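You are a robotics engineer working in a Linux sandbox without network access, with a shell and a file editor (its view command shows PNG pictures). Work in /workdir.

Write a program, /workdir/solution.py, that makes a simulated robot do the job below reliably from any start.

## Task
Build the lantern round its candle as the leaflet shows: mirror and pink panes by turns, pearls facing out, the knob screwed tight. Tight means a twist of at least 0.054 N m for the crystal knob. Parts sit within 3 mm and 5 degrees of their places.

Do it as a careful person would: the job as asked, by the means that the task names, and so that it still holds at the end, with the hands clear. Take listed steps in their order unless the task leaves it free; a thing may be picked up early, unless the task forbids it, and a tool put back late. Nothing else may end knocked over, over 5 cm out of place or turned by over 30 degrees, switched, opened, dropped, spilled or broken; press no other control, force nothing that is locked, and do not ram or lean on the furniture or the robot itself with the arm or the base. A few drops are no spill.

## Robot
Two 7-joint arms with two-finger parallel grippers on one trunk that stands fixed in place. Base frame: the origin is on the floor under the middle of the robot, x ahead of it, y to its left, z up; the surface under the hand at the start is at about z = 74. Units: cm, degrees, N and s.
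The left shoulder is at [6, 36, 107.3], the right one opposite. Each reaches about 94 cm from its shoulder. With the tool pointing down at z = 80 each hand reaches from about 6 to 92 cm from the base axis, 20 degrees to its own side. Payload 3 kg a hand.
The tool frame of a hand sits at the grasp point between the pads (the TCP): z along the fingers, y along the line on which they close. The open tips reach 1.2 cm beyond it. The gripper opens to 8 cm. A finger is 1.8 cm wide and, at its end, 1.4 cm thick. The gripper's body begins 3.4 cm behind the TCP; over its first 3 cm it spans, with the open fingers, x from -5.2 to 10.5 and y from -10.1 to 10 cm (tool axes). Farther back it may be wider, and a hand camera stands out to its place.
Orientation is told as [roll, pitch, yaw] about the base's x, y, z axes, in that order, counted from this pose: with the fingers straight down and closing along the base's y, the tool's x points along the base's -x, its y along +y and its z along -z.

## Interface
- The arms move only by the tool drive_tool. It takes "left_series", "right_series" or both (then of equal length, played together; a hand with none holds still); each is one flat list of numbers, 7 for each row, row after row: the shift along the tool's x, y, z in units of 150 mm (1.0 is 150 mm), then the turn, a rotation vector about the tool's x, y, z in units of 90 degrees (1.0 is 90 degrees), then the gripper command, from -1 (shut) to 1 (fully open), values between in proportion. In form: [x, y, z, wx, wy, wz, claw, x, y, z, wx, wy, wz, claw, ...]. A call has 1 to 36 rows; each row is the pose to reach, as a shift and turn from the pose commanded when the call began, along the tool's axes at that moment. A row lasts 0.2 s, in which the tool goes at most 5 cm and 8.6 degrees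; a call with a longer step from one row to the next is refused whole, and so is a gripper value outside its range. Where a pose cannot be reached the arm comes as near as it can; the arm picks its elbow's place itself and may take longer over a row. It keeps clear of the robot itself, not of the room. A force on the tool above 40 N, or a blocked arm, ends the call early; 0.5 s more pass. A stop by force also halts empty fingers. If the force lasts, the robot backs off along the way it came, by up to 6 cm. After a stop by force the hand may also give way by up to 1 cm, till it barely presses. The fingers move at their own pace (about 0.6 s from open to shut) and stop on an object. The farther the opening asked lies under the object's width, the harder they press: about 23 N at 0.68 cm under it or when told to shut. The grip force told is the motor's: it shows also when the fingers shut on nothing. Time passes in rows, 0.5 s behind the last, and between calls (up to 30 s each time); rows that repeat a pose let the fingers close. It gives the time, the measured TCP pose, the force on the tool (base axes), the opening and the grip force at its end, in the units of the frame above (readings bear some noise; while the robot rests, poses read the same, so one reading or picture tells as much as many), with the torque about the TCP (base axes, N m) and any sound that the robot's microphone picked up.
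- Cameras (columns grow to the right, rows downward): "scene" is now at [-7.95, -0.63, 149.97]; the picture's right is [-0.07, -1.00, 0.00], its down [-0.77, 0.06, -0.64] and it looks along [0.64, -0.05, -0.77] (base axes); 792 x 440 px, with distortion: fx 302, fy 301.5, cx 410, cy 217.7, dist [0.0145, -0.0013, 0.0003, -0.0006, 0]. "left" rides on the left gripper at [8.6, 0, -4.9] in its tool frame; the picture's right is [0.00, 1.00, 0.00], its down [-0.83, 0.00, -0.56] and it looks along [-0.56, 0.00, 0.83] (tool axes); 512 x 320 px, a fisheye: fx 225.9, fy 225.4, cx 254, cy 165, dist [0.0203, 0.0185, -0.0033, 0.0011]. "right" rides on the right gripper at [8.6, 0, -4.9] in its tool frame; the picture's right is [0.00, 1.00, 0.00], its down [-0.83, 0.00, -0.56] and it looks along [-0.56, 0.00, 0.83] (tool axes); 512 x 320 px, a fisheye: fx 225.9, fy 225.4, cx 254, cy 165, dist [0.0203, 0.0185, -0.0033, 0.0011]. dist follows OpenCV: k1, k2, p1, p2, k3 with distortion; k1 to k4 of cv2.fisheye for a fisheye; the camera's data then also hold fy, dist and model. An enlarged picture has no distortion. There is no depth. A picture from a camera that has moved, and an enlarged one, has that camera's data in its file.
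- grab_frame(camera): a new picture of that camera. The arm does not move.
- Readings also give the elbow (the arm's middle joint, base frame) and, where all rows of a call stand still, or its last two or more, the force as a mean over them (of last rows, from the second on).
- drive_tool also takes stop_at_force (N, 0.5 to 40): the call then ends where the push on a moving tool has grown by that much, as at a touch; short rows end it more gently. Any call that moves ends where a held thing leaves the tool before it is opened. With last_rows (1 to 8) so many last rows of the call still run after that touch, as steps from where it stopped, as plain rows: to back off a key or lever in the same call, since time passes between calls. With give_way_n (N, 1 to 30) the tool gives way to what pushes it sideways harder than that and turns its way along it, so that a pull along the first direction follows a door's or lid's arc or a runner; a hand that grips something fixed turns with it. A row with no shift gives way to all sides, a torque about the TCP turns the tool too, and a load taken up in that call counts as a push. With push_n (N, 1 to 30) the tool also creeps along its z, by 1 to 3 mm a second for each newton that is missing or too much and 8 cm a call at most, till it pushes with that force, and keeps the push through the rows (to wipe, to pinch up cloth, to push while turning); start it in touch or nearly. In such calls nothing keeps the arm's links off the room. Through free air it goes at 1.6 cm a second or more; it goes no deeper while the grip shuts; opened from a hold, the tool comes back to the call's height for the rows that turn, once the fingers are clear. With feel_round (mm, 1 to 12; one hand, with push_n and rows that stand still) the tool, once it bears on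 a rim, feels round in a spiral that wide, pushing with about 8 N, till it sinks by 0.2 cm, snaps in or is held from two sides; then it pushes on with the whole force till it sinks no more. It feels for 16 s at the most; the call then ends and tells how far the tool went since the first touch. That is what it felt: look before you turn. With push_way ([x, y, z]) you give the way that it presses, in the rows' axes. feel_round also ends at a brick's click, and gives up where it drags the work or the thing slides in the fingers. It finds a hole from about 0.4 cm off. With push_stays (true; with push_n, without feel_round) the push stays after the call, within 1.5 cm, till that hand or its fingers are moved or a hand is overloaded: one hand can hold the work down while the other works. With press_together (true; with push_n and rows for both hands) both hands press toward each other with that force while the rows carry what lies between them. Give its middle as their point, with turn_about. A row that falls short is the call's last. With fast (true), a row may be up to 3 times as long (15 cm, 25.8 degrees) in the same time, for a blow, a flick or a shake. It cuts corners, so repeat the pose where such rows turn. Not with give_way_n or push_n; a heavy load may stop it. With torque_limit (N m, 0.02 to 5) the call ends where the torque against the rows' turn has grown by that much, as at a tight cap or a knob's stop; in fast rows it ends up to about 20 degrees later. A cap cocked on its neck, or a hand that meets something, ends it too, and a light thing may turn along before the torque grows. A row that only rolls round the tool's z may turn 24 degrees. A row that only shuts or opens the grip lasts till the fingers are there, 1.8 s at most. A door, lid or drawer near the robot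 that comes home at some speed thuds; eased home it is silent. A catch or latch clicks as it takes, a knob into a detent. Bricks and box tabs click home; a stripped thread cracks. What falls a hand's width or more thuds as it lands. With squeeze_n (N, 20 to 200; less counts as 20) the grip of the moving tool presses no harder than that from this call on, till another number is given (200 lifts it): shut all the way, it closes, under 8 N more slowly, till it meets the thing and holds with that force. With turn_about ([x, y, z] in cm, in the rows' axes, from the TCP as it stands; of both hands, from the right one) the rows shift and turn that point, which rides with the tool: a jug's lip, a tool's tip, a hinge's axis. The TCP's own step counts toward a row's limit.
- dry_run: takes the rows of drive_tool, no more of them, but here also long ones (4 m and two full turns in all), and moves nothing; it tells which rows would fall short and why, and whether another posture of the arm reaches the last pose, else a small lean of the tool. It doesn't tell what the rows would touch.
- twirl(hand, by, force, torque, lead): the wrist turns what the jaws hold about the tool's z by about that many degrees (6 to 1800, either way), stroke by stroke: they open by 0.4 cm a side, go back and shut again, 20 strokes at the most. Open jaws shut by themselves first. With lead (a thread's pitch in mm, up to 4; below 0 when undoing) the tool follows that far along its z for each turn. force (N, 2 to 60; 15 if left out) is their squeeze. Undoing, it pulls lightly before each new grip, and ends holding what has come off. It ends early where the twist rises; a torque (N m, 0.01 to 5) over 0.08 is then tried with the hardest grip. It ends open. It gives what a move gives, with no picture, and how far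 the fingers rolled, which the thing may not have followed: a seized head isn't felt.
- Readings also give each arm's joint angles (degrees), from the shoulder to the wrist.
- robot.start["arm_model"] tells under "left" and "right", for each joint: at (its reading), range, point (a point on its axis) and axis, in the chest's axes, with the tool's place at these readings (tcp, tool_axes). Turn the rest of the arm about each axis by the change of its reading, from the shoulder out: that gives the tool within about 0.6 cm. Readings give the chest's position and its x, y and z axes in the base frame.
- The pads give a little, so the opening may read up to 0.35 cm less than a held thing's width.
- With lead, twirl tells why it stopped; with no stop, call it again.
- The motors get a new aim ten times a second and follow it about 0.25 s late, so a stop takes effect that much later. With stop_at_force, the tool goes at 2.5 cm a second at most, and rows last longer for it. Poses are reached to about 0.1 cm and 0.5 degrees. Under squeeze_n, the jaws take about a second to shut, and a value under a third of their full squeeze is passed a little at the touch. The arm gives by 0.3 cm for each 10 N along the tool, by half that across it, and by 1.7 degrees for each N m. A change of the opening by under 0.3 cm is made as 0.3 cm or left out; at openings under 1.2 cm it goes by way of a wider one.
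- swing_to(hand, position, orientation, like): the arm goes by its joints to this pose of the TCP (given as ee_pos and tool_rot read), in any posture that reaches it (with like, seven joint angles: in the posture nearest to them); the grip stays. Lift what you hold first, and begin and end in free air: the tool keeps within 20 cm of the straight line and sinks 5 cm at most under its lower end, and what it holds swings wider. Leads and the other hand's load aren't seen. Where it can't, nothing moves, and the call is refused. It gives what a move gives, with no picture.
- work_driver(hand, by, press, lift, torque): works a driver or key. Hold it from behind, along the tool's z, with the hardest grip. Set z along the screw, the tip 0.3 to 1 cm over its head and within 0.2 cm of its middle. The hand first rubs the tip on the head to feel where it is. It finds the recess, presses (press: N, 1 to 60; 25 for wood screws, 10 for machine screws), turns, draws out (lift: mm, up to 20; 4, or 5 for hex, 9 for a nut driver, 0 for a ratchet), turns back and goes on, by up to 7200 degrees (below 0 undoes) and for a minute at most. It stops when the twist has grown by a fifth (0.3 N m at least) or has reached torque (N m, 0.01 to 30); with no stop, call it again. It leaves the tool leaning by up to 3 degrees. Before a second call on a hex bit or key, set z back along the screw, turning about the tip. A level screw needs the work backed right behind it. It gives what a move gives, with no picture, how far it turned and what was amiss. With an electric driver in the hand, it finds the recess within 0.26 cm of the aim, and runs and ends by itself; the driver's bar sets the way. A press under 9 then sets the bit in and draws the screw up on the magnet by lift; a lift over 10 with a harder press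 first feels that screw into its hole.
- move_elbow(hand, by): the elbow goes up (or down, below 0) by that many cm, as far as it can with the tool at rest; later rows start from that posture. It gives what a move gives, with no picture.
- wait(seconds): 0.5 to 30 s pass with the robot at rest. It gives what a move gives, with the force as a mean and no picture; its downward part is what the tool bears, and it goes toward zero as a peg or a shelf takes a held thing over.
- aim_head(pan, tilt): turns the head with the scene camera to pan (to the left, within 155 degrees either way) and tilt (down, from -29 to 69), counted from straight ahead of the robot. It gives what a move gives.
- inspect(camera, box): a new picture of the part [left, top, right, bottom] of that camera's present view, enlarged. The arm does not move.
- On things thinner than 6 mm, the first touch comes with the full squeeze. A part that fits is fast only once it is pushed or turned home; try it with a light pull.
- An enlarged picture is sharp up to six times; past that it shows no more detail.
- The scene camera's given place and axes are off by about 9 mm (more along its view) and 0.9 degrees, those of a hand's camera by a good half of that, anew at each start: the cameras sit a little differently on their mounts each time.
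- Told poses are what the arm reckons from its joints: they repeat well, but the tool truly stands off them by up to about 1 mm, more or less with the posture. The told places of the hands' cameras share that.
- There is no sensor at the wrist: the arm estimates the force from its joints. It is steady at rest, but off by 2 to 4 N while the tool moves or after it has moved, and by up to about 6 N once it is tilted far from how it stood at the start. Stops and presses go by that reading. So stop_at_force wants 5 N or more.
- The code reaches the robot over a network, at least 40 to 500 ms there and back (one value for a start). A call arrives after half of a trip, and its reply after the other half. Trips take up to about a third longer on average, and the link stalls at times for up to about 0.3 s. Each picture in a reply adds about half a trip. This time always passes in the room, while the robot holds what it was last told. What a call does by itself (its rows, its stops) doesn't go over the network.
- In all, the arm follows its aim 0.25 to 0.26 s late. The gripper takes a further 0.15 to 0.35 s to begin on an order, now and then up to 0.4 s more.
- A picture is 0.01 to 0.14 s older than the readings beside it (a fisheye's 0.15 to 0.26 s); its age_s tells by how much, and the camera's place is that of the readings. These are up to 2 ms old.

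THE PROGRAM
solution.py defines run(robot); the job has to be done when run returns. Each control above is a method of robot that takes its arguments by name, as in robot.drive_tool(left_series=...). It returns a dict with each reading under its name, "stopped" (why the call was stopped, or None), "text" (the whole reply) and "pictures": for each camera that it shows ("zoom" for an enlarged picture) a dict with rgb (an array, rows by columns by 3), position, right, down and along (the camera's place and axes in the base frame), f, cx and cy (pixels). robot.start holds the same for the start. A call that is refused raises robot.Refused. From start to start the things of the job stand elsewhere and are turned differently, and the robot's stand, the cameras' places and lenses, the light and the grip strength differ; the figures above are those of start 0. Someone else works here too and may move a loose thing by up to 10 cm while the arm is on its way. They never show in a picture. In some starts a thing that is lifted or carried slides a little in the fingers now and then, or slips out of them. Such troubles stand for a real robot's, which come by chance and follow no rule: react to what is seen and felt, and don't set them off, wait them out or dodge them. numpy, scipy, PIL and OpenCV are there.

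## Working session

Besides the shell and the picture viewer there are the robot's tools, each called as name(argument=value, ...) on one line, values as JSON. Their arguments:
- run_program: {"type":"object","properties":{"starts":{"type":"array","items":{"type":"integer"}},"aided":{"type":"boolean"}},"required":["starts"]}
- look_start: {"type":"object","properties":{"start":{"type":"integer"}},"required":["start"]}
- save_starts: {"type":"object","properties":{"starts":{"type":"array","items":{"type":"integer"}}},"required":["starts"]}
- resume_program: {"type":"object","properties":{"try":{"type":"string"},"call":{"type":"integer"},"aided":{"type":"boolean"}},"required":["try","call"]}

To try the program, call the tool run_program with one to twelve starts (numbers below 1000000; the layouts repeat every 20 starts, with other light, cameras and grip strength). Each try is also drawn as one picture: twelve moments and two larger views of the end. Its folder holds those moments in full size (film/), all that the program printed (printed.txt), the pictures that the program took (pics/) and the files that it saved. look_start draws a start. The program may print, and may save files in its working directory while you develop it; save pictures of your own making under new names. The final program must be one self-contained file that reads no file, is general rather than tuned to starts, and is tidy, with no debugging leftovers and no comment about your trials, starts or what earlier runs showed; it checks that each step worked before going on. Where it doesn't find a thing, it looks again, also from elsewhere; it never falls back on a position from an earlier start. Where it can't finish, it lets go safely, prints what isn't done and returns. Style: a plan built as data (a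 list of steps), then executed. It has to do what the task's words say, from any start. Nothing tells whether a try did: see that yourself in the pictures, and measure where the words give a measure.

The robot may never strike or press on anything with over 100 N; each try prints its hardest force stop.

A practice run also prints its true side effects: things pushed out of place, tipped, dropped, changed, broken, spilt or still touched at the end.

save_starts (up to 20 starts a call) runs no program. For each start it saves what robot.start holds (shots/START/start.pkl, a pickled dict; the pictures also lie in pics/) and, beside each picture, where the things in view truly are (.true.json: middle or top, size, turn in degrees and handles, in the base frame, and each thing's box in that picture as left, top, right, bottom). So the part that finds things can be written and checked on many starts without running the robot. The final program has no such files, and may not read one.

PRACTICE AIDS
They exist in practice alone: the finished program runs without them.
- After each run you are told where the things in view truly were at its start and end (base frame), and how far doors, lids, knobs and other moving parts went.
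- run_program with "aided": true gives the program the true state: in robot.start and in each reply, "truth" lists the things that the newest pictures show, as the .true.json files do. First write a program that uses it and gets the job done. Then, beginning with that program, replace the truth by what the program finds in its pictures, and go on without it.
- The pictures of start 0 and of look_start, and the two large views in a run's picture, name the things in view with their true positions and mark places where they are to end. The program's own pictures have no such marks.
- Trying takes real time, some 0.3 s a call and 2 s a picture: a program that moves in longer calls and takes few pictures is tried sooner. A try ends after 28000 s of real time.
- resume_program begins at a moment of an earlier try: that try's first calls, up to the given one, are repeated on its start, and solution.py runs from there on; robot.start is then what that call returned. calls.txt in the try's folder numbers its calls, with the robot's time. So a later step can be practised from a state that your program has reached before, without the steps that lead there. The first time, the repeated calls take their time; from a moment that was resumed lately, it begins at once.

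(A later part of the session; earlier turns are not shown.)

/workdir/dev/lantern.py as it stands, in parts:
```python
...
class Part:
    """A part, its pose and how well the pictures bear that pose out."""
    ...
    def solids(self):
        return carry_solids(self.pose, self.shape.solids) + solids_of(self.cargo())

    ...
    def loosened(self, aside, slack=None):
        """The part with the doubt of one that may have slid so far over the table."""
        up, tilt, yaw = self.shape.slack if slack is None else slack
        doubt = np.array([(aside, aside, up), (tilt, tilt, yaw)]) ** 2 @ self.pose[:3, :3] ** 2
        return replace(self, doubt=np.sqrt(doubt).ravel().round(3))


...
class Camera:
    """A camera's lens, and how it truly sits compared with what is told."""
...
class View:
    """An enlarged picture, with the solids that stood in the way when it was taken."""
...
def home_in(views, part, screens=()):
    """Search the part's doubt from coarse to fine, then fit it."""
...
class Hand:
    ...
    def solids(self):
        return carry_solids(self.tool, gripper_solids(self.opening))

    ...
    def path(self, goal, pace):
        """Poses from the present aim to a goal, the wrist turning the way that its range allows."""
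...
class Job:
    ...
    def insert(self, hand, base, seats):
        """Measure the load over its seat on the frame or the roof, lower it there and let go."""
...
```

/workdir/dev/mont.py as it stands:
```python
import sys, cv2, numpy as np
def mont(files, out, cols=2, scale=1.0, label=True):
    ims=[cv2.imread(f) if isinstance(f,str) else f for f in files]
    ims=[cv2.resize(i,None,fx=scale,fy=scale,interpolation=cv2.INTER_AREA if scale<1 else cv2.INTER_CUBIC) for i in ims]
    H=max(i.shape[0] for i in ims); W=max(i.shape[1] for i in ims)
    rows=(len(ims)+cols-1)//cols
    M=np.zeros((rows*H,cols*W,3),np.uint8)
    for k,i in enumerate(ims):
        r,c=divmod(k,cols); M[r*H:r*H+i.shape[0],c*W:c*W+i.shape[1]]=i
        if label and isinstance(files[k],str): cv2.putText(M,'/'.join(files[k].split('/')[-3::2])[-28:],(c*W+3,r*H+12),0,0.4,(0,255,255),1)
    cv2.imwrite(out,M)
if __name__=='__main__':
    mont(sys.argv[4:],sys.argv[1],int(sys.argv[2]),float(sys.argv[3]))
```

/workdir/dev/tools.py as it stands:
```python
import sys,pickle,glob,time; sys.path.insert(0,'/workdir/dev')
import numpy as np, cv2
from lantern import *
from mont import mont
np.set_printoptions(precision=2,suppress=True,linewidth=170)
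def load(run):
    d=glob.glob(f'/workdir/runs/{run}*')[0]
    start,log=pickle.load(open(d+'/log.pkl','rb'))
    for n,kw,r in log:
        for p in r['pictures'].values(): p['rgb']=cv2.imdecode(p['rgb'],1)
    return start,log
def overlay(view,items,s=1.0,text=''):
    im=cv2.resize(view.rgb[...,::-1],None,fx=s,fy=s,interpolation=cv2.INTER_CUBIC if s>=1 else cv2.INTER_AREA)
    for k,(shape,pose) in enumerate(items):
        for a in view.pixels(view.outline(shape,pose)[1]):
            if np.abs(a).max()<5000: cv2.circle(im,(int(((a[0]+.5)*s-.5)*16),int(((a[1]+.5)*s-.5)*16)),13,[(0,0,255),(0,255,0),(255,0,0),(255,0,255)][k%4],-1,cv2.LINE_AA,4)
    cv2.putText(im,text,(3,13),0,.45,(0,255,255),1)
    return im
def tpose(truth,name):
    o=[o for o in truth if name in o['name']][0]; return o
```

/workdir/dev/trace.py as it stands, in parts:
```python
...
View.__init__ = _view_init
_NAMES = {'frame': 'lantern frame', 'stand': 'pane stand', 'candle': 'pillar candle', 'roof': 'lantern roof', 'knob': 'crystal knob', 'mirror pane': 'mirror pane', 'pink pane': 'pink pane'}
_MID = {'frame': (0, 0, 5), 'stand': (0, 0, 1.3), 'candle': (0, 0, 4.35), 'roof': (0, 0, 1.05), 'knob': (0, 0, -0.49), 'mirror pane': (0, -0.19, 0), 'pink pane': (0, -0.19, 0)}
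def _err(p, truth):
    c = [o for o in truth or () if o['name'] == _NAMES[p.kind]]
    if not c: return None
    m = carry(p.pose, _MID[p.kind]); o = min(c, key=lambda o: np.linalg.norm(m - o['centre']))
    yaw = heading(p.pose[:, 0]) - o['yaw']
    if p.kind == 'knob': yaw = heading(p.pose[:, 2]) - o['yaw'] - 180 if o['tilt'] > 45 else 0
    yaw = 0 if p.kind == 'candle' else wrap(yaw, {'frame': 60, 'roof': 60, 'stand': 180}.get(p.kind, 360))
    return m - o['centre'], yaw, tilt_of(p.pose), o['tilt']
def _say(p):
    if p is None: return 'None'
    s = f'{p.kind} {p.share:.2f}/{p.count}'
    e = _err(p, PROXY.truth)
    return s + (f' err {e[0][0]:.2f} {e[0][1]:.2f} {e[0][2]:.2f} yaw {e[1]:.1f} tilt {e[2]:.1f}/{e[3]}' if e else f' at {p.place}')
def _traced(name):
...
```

```bash
cd /workdir && awk '/Done: slide a mirror pane into side 1/,/Done: slide a mirror pane into side 3/' runs/013_start33/out.txt | cut -c1-175; grep -B4 'side 6: the pink' runs/013_start33/out.txt | cut -c1-175; echo; awk '/Done: slide a mirror pane into side 1/,/Not done/' runs/013_start38/out.txt | cut -c1-175 | head -24; python3 dev/track.py 013 | cut -c1-170
```

```text
Done: slide a mirror pane into side 1
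   [151] home_in 0.4s: frame 0.89/392 err 0.08 -0.02 0.10 yaw -0.5 tilt 0.0/0
   [155] home_in 0.3s: stand 0.99/155 err -0.01 -0.02 -0.01 yaw 0.6 tilt 0.0/0
   [157] feel left x1 short 0.06 (enough 0.30) at [60.92 29.51 83.6 ] t 275.7
   [166] fit_pair 0.9s: frame 0.65/876 err 0.10 -0.20 0.08 yaw -0.5 tilt 0.0/0 | mirror pane 0.67/286 err -0.15 -0.23 -0.10 yaw 0.0 tilt 0.3/0
   [169] feel left x2 short 9.09 (enough 0.81) at [65.49  6.37 93.  ] t 293.3
  slide a mirror pane into side 3: the mirror pane stuck 8.6 cm over its place
   [173] home_in 0.4s: frame 0.90/392 err 0.09 -0.01 0.08 yaw -0.5 tilt 0.0/0
   [179] fit_pair 1.0s: frame 0.63/870 err -0.11 0.07 0.06 yaw 0.2 tilt 0.0/0 | mirror pane 0.83/264 err 0.07 0.28 0.40 yaw 1.4 tilt 0.5/0
   [184] fit_pair 1.0s: frame 0.69/875 err 0.10 -0.19 0.05 yaw -0.4 tilt 0.0/0 | mirror pane 0.70/290 err -0.16 -0.19 -0.19 yaw 0.9 tilt 0.1/0
   [189] fit_pair 1.0s: frame 0.62/869 err -0.10 0.06 0.05 yaw 0.2 tilt 0.0/0 | mirror pane 0.73/251 err 0.17 0.27 0.37 yaw 1.6 tilt 1.0/0
   [194] fit_pair 1.1s: frame 0.67/873 err 0.08 -0.15 0.09 yaw -0.4 tilt 0.0/0 | mirror pane 0.69/286 err -0.07 -0.07 -0.03 yaw 0.5 tilt 1.5/1
  slide a mirror pane into side 3: the mirror pane does not keep still over its place
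   [200] home_in 0.4s: frame 0.90/392 err 0.10 -0.00 0.07 yaw -0.5 tilt 0.0/0
   [206] fit_pair 1.0s: frame 0.63/870 err -0.10 0.06 0.06 yaw 0.2 tilt 0.0/0 | mirror pane 0.84/265 err 0.13 0.33 0.42 yaw 0.5 tilt 0.3/0
   [211] fit_pair 1.0s: frame 0.65/871 err 0.03 -0.16 0.10 yaw -0.4 tilt 0.0/0 | mirror pane 0.81/264 err 0.05 0.29 0.35 yaw 0.6 tilt 0.2/0
   [214] feel left x2 short 9.13 (enough 0.37) at [65.19  5.79 93.01] t 357.9
  slide a mirror pane into side 3: the mirror pane stuck 9.1 cm over its place
   [218] home_in 0.3s: frame 0.89/392 err 0.10 -0.01 0.08 yaw -0.5 tilt 0.0/0
   [224] fit_pair 1.0s: frame 0.62/866 err -0.10 0.05 0.07 yaw 0.2 tilt 0.0/0 | mirror pane 0.84/265 err 0.13 0.30 0.38 yaw 1.3 tilt 0.3/0
   [229] fit_pair 1.0s: frame 0.63/873 err -0.12 0.06 0.04 yaw 0.2 tilt 0.0/0 | mirror pane 0.79/264 err 0.11 0.31 0.41 yaw 1.4 tilt 0.6/0
   [232] feel left x2 short 9.10 (enough 0.29) at [65.03  6.01 92.99] t 385.6
  slide a mirror pane into side 3: the mirror pane stuck 9.1 cm over its place
   [236] home_in 0.4s: frame 0.92/392 err 0.08 -0.03 0.11 yaw -0.5 tilt 0.0/0
   [242] fit_pair 0.9s: frame 0.62/867 err -0.09 0.06 0.07 yaw 0.2 tilt 0.0/0 | mirror pane 0.84/265 err 0.08 0.30 0.42 yaw 1.3 tilt 0.4/0
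   [247] fit_pair 0.9s: frame 0.67/875 err 0.09 -0.20 0.06 yaw -0.5 tilt 0.0/0 | mirror pane 0.66/288 err -0.10 -0.27 -0.12 yaw 1.0 tilt 0.1/0
   [252] fit_pair 0.9s: frame 0.63/875 err -0.10 0.05 0.04 yaw 0.2 tilt 0.0/0 | mirror pane 0.69/289 err -0.09 -0.12 -0.06 yaw 0.4 tilt 0.3/0
   [254] feel left x1 short 0.29 (enough 0.71) at [65.19  6.52 84.21] t 420.8
   [261] fit_pair 0.9s: frame 0.59/863 err 0.11 -0.19 0.10 yaw -0.3 tilt 0.0/0 | mirror pane 0.66/159 err 0.21 -0.15 0.31 yaw 0.2 tilt 0.8/0
Done: slide a mirror pane into side 3
   [359] feel left x1 short 0.02 (enough 0.30) at [55.74 20.82 83.6 ] t 594.0
   [368] fit_pair 1.1s: frame 0.86/726 err -0.01 -0.08 0.10 yaw 0.2 tilt 0.0/0 | pink pane 0.79/393 err 0.01 0.01 0.09 yaw -0.7 tilt 0.8/0
   [370] feel left x1 short 0.34 (enough 0.68) at [74.06  2.76 84.25] t 616.6
   [378] fit_pair 1.1s: frame 0.83/723 err -0.00 -0.07 0.08 yaw 0.2 tilt 0.0/0 | pink pane 0.75/133 err -0.04 0.07 -0.26 yaw -0.8 tilt 1.2/0
  slide a pink pane into side 6: the pink pane does not show in its place

Done: slide a mirror pane into side 1
   [145] home_in 0.4s: frame 0.93/392 err 0.04 -0.10 0.07 yaw -0.1 tilt 0.0/0
   [149] home_in 0.3s: stand 0.99/154 err -0.09 -0.05 -0.00 yaw 0.7 tilt 0.0/0
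   [151] feel left x1 short 0.04 (enough 0.30) at [57.37 26.49 83.61] t 256.3
   [160] fit_pair 0.9s: frame 0.64/862 err -0.12 -0.04 0.09 yaw 0.2 tilt 0.0/0 | mirror pane 0.78/290 err 0.07 0.23 -0.09 yaw 1.3 tilt 1.6/0
   [165] fit_pair 0.8s: frame 0.83/868 err -0.10 -0.03 0.09 yaw 0.0 tilt 0.0/0 | mirror pane 0.82/285 err -0.07 -0.16 0.13 yaw 1.6 tilt 0.8/2
   [170] fit_pair 0.9s: frame 0.82/869 err -0.10 -0.02 0.08 yaw 0.1 tilt 0.0/0 | mirror pane 0.64/303 err -0.36 -0.40 -0.09 yaw -0.5 tilt 1.8/1
   [175] fit_pair 0.9s: frame 0.81/879 err -0.10 -0.02 0.08 yaw 0.1 tilt 0.0/0 | mirror pane 0.91/257 err -0.06 0.00 0.07 yaw 0.6 tilt 1.2/1
  slide a mirror pane into side 3: the mirror pane does not keep still over its place
   [180] home_in 0.3s: frame 0.91/392 err 0.03 -0.11 0.07 yaw -0.1 tilt 0.0/0
   [187] fit_pair 0.9s: frame 0.63/860 err -0.10 -0.02 0.11 yaw 0.1 tilt 0.0/0 | mirror pane 0.84/258 err 0.03 0.32 0.02 yaw 0.2 tilt 0.0/0
   [192] fit_pair 1.0s: frame 0.64/854 err -0.11 -0.04 0.09 yaw 0.1 tilt 0.0/0 | mirror pane 0.78/306 err 0.09 0.57 0.06 yaw -0.1 tilt 2.2/0
   [197] fit_pair 0.9s: frame 0.83/862 err -0.11 -0.04 0.09 yaw 0.1 tilt 0.0/0 | mirror pane 0.84/254 err -0.10 0.06 0.08 yaw 0.1 tilt 2.7/2
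   [203] fit_pair 1.0s: frame 0.83/862 err -0.10 -0.01 0.08 yaw 0.1 tilt 0.0/0 | mirror pane 0.89/260 err -0.04 0.08 0.04 yaw 0.2 tilt 0.3/1
   [205] feel left x1 short 0.33 (enough 0.65) at [57.21 -0.78 84.21] t 325.6
   [213] fit_pair 0.9s: frame 0.67/839 err -0.12 0.05 0.09 yaw 0.4 tilt 0.0/0 | mirror pane 0.86/145 err 0.13 0.44 -0.21 yaw 0.1 tilt 0.6/0
  slide a mirror pane into side 3: the mirror pane does not show in its place
   [217] home_in 0.3s: frame 0.88/391 err 0.02 -0.03 0.07 yaw 0.2 tilt 0.0/0
   [221] home_in 0.3s: stand 0.98/186 err -0.06 -0.05 -0.00 yaw 0.8 tilt 0.0/0
   [223] feel left x1 short 0.07 (enough 0.30) at [51.41 27.06 83.66] t 351.6
   [232] fit_pair 0.9s: frame 0.78/861 err -0.11 0.04 0.09 yaw 0.3 tilt 0.0/0 | mirror pane 0.67/305 err -0.35 -0.40 -0.12 yaw -1.6 tilt 0.5/0
   [237] fit_pair 0.9s: frame 0.79/876 err -0.11 0.04 0.09 yaw 0.4 tilt 0.0/0 | mirror pane 0.91/252 err -0.10 -0.02 0.09 yaw 0.1 tilt 0.9/0
   [242] fit_pair 0.9s: frame 0.63/863 err -0.12 0.06 0.09 yaw 0.4 tilt 0.0/0 | mirror pane 0.67/306 err -0.26 -0.26 -0.23 yaw -1.3 tilt 1.5/0
   [247] fit_pair 0.9s: frame 0.64/864 err -0.12 0.08 0.10 yaw 0.4 tilt 0.0/0 | mirror pane 0.73/314 err 0.05 0.14 -3.21 yaw 1.5 tilt 1.4/1
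013_start33
  [303] t499.3 LOST pink pane z 86.5 None
  [303] t499.3 moved pink pane [0.  0.  1.6] yaw -83.0->-83.0 tilt 0->0 hands {'left': 6.6, 'right': 46.9}
  [312] t516.9 in hand pink pane: [ 0.02 -0.12  4.98] tilt 0 -> [-0.02 -0.15  5.22] tilt 0 z 85.7 stopped in row 26 (left hand): the force
013_start34
013_start35
013_start36
013_start37
013_start38
  [309] t454.6 moved mirror pane [ 0.1  0.1 -2. ] yaw -94.0->-96.0 tilt 4->2 hands {'left': 7.2, 'right': 56.7}
013_start39
  [321] t542.7 in hand lantern roof: [-0.16  0.03  2.68] tilt 8 -> [-0.12  0.05  2.6 ] tilt 1 z 100.1 
013_start40
```

```bash
cd /workdir && cat >> dev/tools.py <<'E'

class Trace:
    def __init__(s,run):
        s.dir=glob.glob(f'/workdir/runs/{run}*')[0]
        s.start,s.log=pickle.load(open(s.dir+'/log.pkl','rb')); s.items=pickle.load(open(s.dir+'/trace.pkl','rb'))
    def pic(s,n):
        p=dict(s.log[n-1][2]['pictures']['zoom']); p['rgb']=cv2.imdecode(p['rgb'],1); return p
    def make(s,o,cams=None):
        cams={} if cams is None else cams
        if isinstance(o,dict) and o.get('t')=='View':
            if o['name'] not in cams:
                c=cams[o['name']]=Camera(o['name'],s.start['pictures'][o['name']]); c.error=o['error'].copy(); c.doubt=o['doubt']
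            v=View(s.pic(o['n']),cams[o['name']],o['screens']); v.n=o['n']; return v
        if isinstance(o,dict) and o.get('t')=='Camera':
            c=cams[o['name']]=Camera(o['name'],s.start['pictures'][o['name']]); c.error=o['error'].copy(); return c
        if isinstance(o,dict) and o.get('t')=='Part': return Part(o['kind'],o['pose'].copy(),o['doubt'],s.make(o['riders']),o['share'],o['count'])
        if isinstance(o,(list,tuple)): return type(o)(s.make(x,cams) for x in o)
        return o
    def calls(s,name): return [n for f,n,a,r in s.items if f==name]
    def get(s,name,n):
        f,n,a,r=[i for i in s.items if i[0]==name and i[1]==n][0]; return s.make(a),s.make(r)
    def truth(s,n):
        for k in range(n,0,-1):
            if s.log[k-1][2].get('truth'): return s.log[k-1][2]['truth']
_src=open('/workdir/dev/trace.py').read(); exec(_src[_src.index('_NAMES ='):_src.index('def _say')])
def say(p,truth):
    e=_err(p,truth); return f'{p.kind} {p.share:.2f}/{p.count}'+(f' err {e[0][0]:.2f} {e[0][1]:.2f} {e[0][2]:.2f} yaw {e[1]:.1f} tilt {e[2]:.1f}/{e[3]}' if e else '')
err=_err
E
python3 - <<'E'
import sys; sys.path.insert(0,'dev')
from tools import *
ims=[]
for run,ns in (('013_start33',(166,179)),('013_start38',(160,))):
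  T=Trace(run)
  for n in ns:
    (views,base,part),(b,p)=T.get('fit_pair',n); tr=T.truth(n)
    for v in views:
        f=home_in([v],base.loosened(.8,(.5,2,5)),part.solids()); print(run,n,v.n,v.camera.name,round(v.focal),say(f,tr))
        ims.append(overlay(v,[(b.shape,b.pose),(p.shape,p.pose)],1.0))
    print([ (k+1,x[0],x[2].get('left_ee_pos'),x[2].get('left_tool_rot')) for k,x in enumerate(T.log) if views[0].n-4<=k+1<=views[1].n and x[0]!='inspect'])
mont(ims,'/tmp/m.png',3,1.0)
E
```

```text
013_start33 166 164 left 343 frame 0.78/479 err -0.12 0.06 0.06 yaw 0.3 tilt 0.2/0
013_start33 166 166 right 667 frame 0.88/392 err 0.10 -0.00 0.06 yaw -0.5 tilt 0.1/0
[(160, 'drive_tool', [60.91, 29.5, 99.99], [-0.3, -0.2, -83.3]), (161, 'drive_tool', [65.28, 6.3, 100.08], [0.0, 0.0, -111.7]), (162, 'drive_tool', [65.34, 6.28, 97.74], [0.0, -0.1, -111.6]), (163, 'wait', [65.35, 6.28, 97.74], [0.0, -0.1, -111.6]), (165, 'wait', [65.35, 6.28, 97.74], [0.0, -0.1, -111.6])]
013_start33 179 177 left 340 frame 0.78/482 err -0.11 0.08 0.06 yaw 0.2 tilt 0.2/0
013_start33 179 179 right 663 frame 0.90/392 err 0.10 0.00 0.07 yaw -0.5 tilt 0.1/0
[(174, 'drive_tool', [65.33, 6.33, 100.03], [-0.4, -0.3, -111.7]), (175, 'drive_tool', [65.29, 6.25, 97.82], [-0.4, -0.3, -111.7]), (176, 'wait', [65.3, 6.26, 97.82], [-0.4, -0.3, -111.7]), (178, 'wait', [65.3, 6.26, 97.82], [-0.4, -0.3, -111.7])]
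013_start38 160 158 left 331 frame 0.80/471 err -0.12 -0.03 0.11 yaw 0.2 tilt 0.1/0
013_start38 160 160 right 646 frame 0.89/391 err 0.05 -0.11 0.05 yaw -0.1 tilt 0.1/0
[(154, 'drive_tool', [57.4, 26.55, 100.15], [-0.2, 0.1, -95.6]), (155, 'drive_tool', [57.33, -0.78, 100.1], [-0.3, 0.3, -112.4]), (156, 'drive_tool', [57.29, -0.75, 97.76], [-0.3, 0.2, -112.4]), (157, 'wait', [57.3, -0.75, 97.77], [-0.3, 0.2, -112.4]), (159, 'wait', [57.3, -0.75, 97.77], [-0.3, 0.2, -112.4])]
```

View /tmp/m.png

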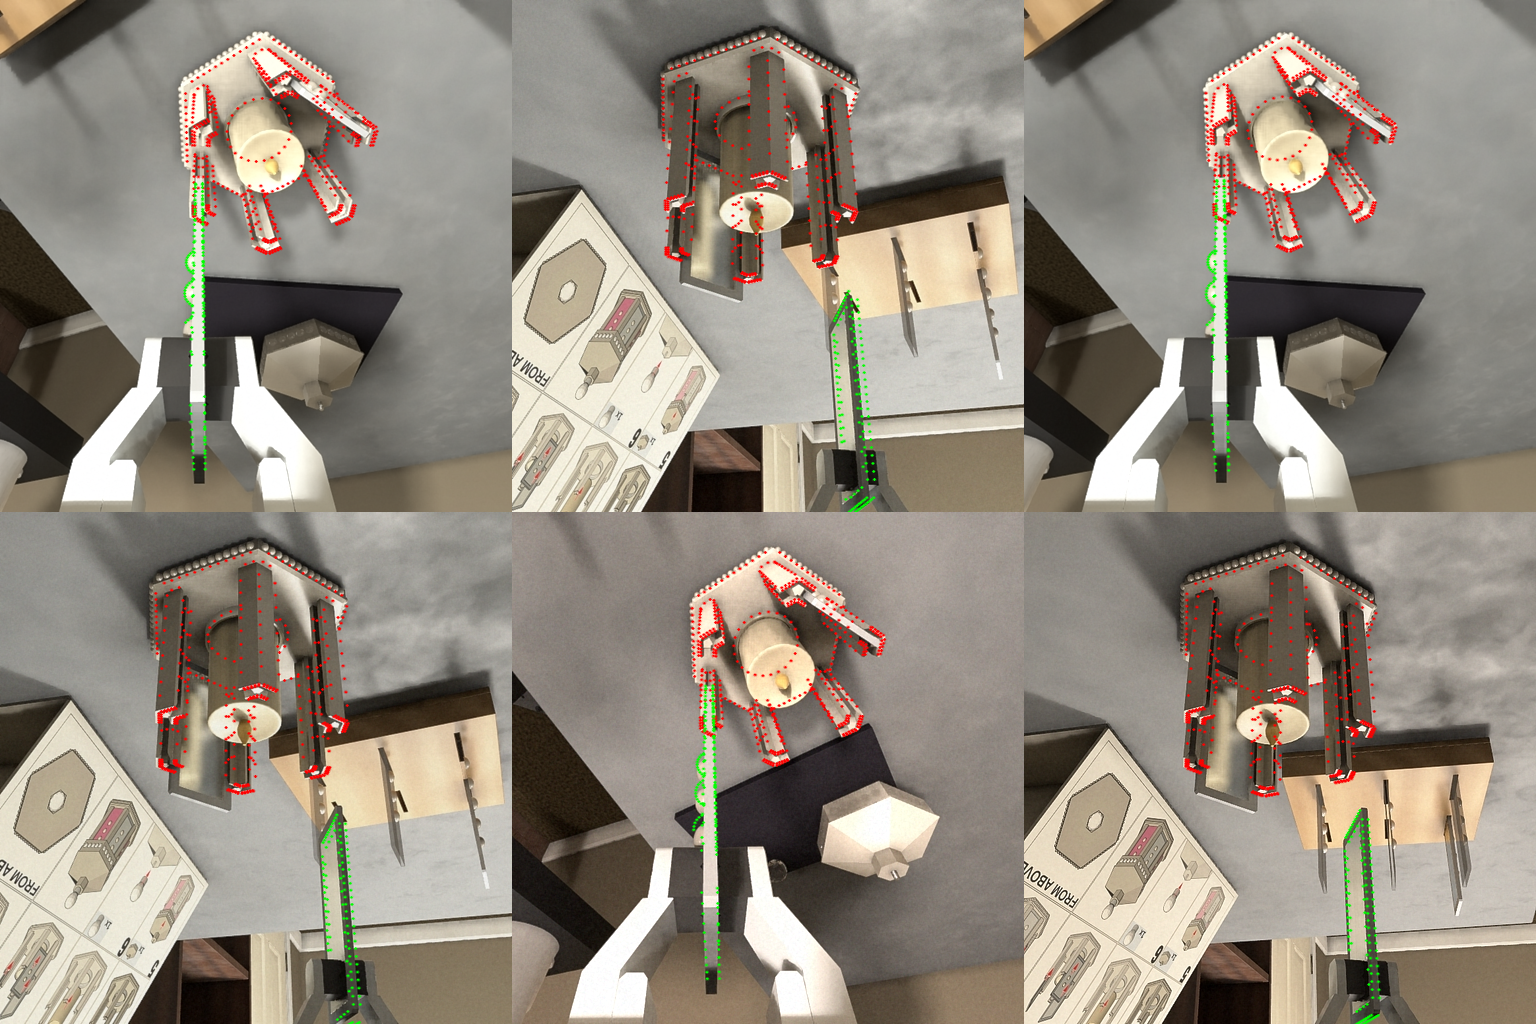

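```bash
cd /workdir && ls -la . src dev runs | head -100 && wc -l src/*
```

```text
.:
total 8352
drwxr-xr-x  9 agent agent    4096 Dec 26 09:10 .
drwxr-xr-x 22 root  root     4096 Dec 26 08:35 ..
drwxr-xr-x  2 agent agent    4096 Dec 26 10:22 __pycache__
-rwxr-xr-x  1 agent agent     316 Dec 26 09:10 build.sh
drwxr-xr-x  2 agent agent    4096 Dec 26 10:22 dev
-rw-r--r--  1 agent agent   19725 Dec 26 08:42 layouts.txt
-rw-r--r--  1 agent agent 1169319 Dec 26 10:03 m.png
-rw-r--r--  1 agent agent 1776773 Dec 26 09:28 m2.png
-rw-r--r--  1 agent agent 2658296 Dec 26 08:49 m3.png
-rw-r--r--  1 agent agent 2805795 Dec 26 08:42 m_scene.png
drwxr-xr-x  2 agent agent    4096 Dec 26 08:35 pics
drwxr-xr-x 37 agent agent    4096 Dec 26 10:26 runs
drwxr-xr-x 22 agent agent    4096 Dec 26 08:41 shots
-rw-r--r--  1 agent agent   68378 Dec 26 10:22 solution.py
drwxr-xr-x  2 agent agent    4096 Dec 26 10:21 src
drwxr-xr-x  3 agent agent    4096 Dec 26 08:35 start0

dev:
total 188
drwxr-xr-x 2 agent agent  4096 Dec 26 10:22 .
drwxr-xr-x 9 agent agent  4096 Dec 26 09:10 ..
-rw-r--r-- 1 agent agent  2790 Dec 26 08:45 base.py
-rw-r--r-- 1 agent agent   388 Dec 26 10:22 cheat.py
-rw-r--r-- 1 agent agent  1103 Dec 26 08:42 e1.py
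-rw-r--r-- 1 agent agent  1911 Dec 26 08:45 e2.py
-rw-r--r-- 1 agent agent  3022 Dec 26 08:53 e3.py
-rw-r--r-- 1 agent agent   916 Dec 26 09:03 e4.py
-rw-r--r-- 1 agent agent   917 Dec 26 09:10 e5.py
-rw-r--r-- 1 agent agent  4276 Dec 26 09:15 e6.py
-rw-r--r-- 1 agent agent   886 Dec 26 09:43 e7.py
-rw-r--r-- 1 agent agent  5358 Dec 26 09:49 e8.py
-rw-r--r-- 1 agent agent  1658 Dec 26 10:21 hook.py
-rw-r--r-- 1 agent agent 63355 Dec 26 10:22 lantern.py
-rw-r--r-- 1 agent agent  2439 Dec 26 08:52 m_frame.py
-rw-r--r-- 1 agent agent  2711 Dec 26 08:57 m_frame2.py
-rw-r--r-- 1 agent agent  1723 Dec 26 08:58 m_frame3.py
-rw-r--r-- 1 agent agent  2225 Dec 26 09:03 m_knob.py
-rw-r--r-- 1 agent agent  3187 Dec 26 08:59 m_rest.py
-rw-r--r-- 1 agent agent  7485 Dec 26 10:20 mock.py
-rw-r--r-- 1 agent agent   774 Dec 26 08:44 mont.py
-rw-r--r-- 1 agent agent   276 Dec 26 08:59 mount_s1.pkl
-rw-r--r-- 1 agent agent   821 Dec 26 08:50 rect.py
-rw-r--r-- 1 agent agent  2714 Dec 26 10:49 tools.py
-rw-r--r-- 1 agent agent  2977 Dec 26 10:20 trace.py
-rw-r--r-- 1 agent agent  2388 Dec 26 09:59 track.py
-rw-r--r-- 1 agent agent  6667 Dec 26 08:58 vis0.py
-rw-r--r-- 1 agent agent  1295 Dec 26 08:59 x_s1.pkl

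runs:
total 148
drwxr-xr-x 37 agent agent 4096 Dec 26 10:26 .
drwxr-xr-x  9 agent agent 4096 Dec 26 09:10 ..
drwxr-xr-x  3 agent agent 4096 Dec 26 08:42 002_start1
drwxr-xr-x  4 agent agent 4096 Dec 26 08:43 003_start0
drwxr-xr-x  4 agent agent 4096 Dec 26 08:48 004_start0
drwxr-xr-x  4 agent agent 4096 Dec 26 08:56 005_start1
drwxr-xr-x  4 agent agent 4096 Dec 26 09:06 006_start1
drwxr-xr-x  4 agent agent 4096 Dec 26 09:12 007_start11
drwxr-xr-x  4 agent agent 4096 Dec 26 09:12 007_start12
drwxr-xr-x  4 agent agent 4096 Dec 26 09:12 007_start16
drwxr-xr-x  4 agent agent 4096 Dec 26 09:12 007_start4
drwxr-xr-x  4 agent agent 4096 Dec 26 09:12 007_start5
drwxr-xr-x  4 agent agent 4096 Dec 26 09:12 007_start7
drwxr-xr-x  4 agent agent 4096 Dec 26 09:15 008_start9
drwxr-xr-x  4 agent agent 4096 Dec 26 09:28 009_start9
drwxr-xr-x  4 agent agent 4096 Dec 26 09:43 010_start9
drwxr-xr-x  4 agent agent 4096 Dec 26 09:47 011_start9
drwxr-xr-x  4 agent agent 4096 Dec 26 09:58 012_start20
drwxr-xr-x  4 agent agent 4096 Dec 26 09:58 012_start21
drwxr-xr-x  4 agent agent 4096 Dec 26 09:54 012_start22
drwxr-xr-x  4 agent agent 4096 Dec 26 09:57 012_start23
drwxr-xr-x  4 agent agent 4096 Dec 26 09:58 012_start24
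drwxr-xr-x  4 agent agent 4096 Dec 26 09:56 012_start25
drwxr-xr-x  4 agent agent 4096 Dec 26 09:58 012_start26
drwxr-xr-x  4 agent agent 4096 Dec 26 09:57 012_start27
drwxr-xr-x  4 agent agent 4096 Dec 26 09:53 012_start28
drwxr-xr-x  4 agent agent 4096 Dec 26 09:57 012_start30
drwxr-xr-x  4 agent agent 4096 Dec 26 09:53 012_start31
drwxr-xr-x  4 agent agent 4096 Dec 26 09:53 012_start32
drwxr-xr-x  4 agent agent 4096 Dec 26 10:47 013_start33
drwxr-xr-x  4 agent agent 4096 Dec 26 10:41 013_start34
drwxr-xr-x  4 agent agent 4096 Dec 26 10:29 013_start35
drwxr-xr-x  4 agent agent 4096 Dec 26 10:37 013_start36
drwxr-xr-x  4 agent agent 4096 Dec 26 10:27 013_start37
drwxr-xr-x  4 agent agent 4096 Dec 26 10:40 013_start38
drwxr-xr-x  4 agent agent 4096 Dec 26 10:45 013_start39
drwxr-xr-x  4 agent agent 4096 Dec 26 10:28 013_start40

src:
total 76
drwxr-xr-x 2 agent agent  4096 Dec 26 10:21 .
drwxr-xr-x 9 agent agent  4096 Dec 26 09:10 ..
-rw-r--r-- 1 agent agent  3855 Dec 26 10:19 1_geometry.py
-rw-r--r-- 1 agent agent 11697 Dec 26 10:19 2_shapes.py
-rw-r--r-- 1 agent agent 14903 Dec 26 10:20 3_vision.py
-rw-r--r-- 1 agent agent  7570 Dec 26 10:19 4_robot.py
-rw-r--r-- 1 agent agent 25330 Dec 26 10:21 5_job.py
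  128 src/1_geometry.py
  245 src/2_shapes.py
  280 src/3_vision.py
  164 src/4_robot.py
  519 src/5_job.py
 1336 total
```

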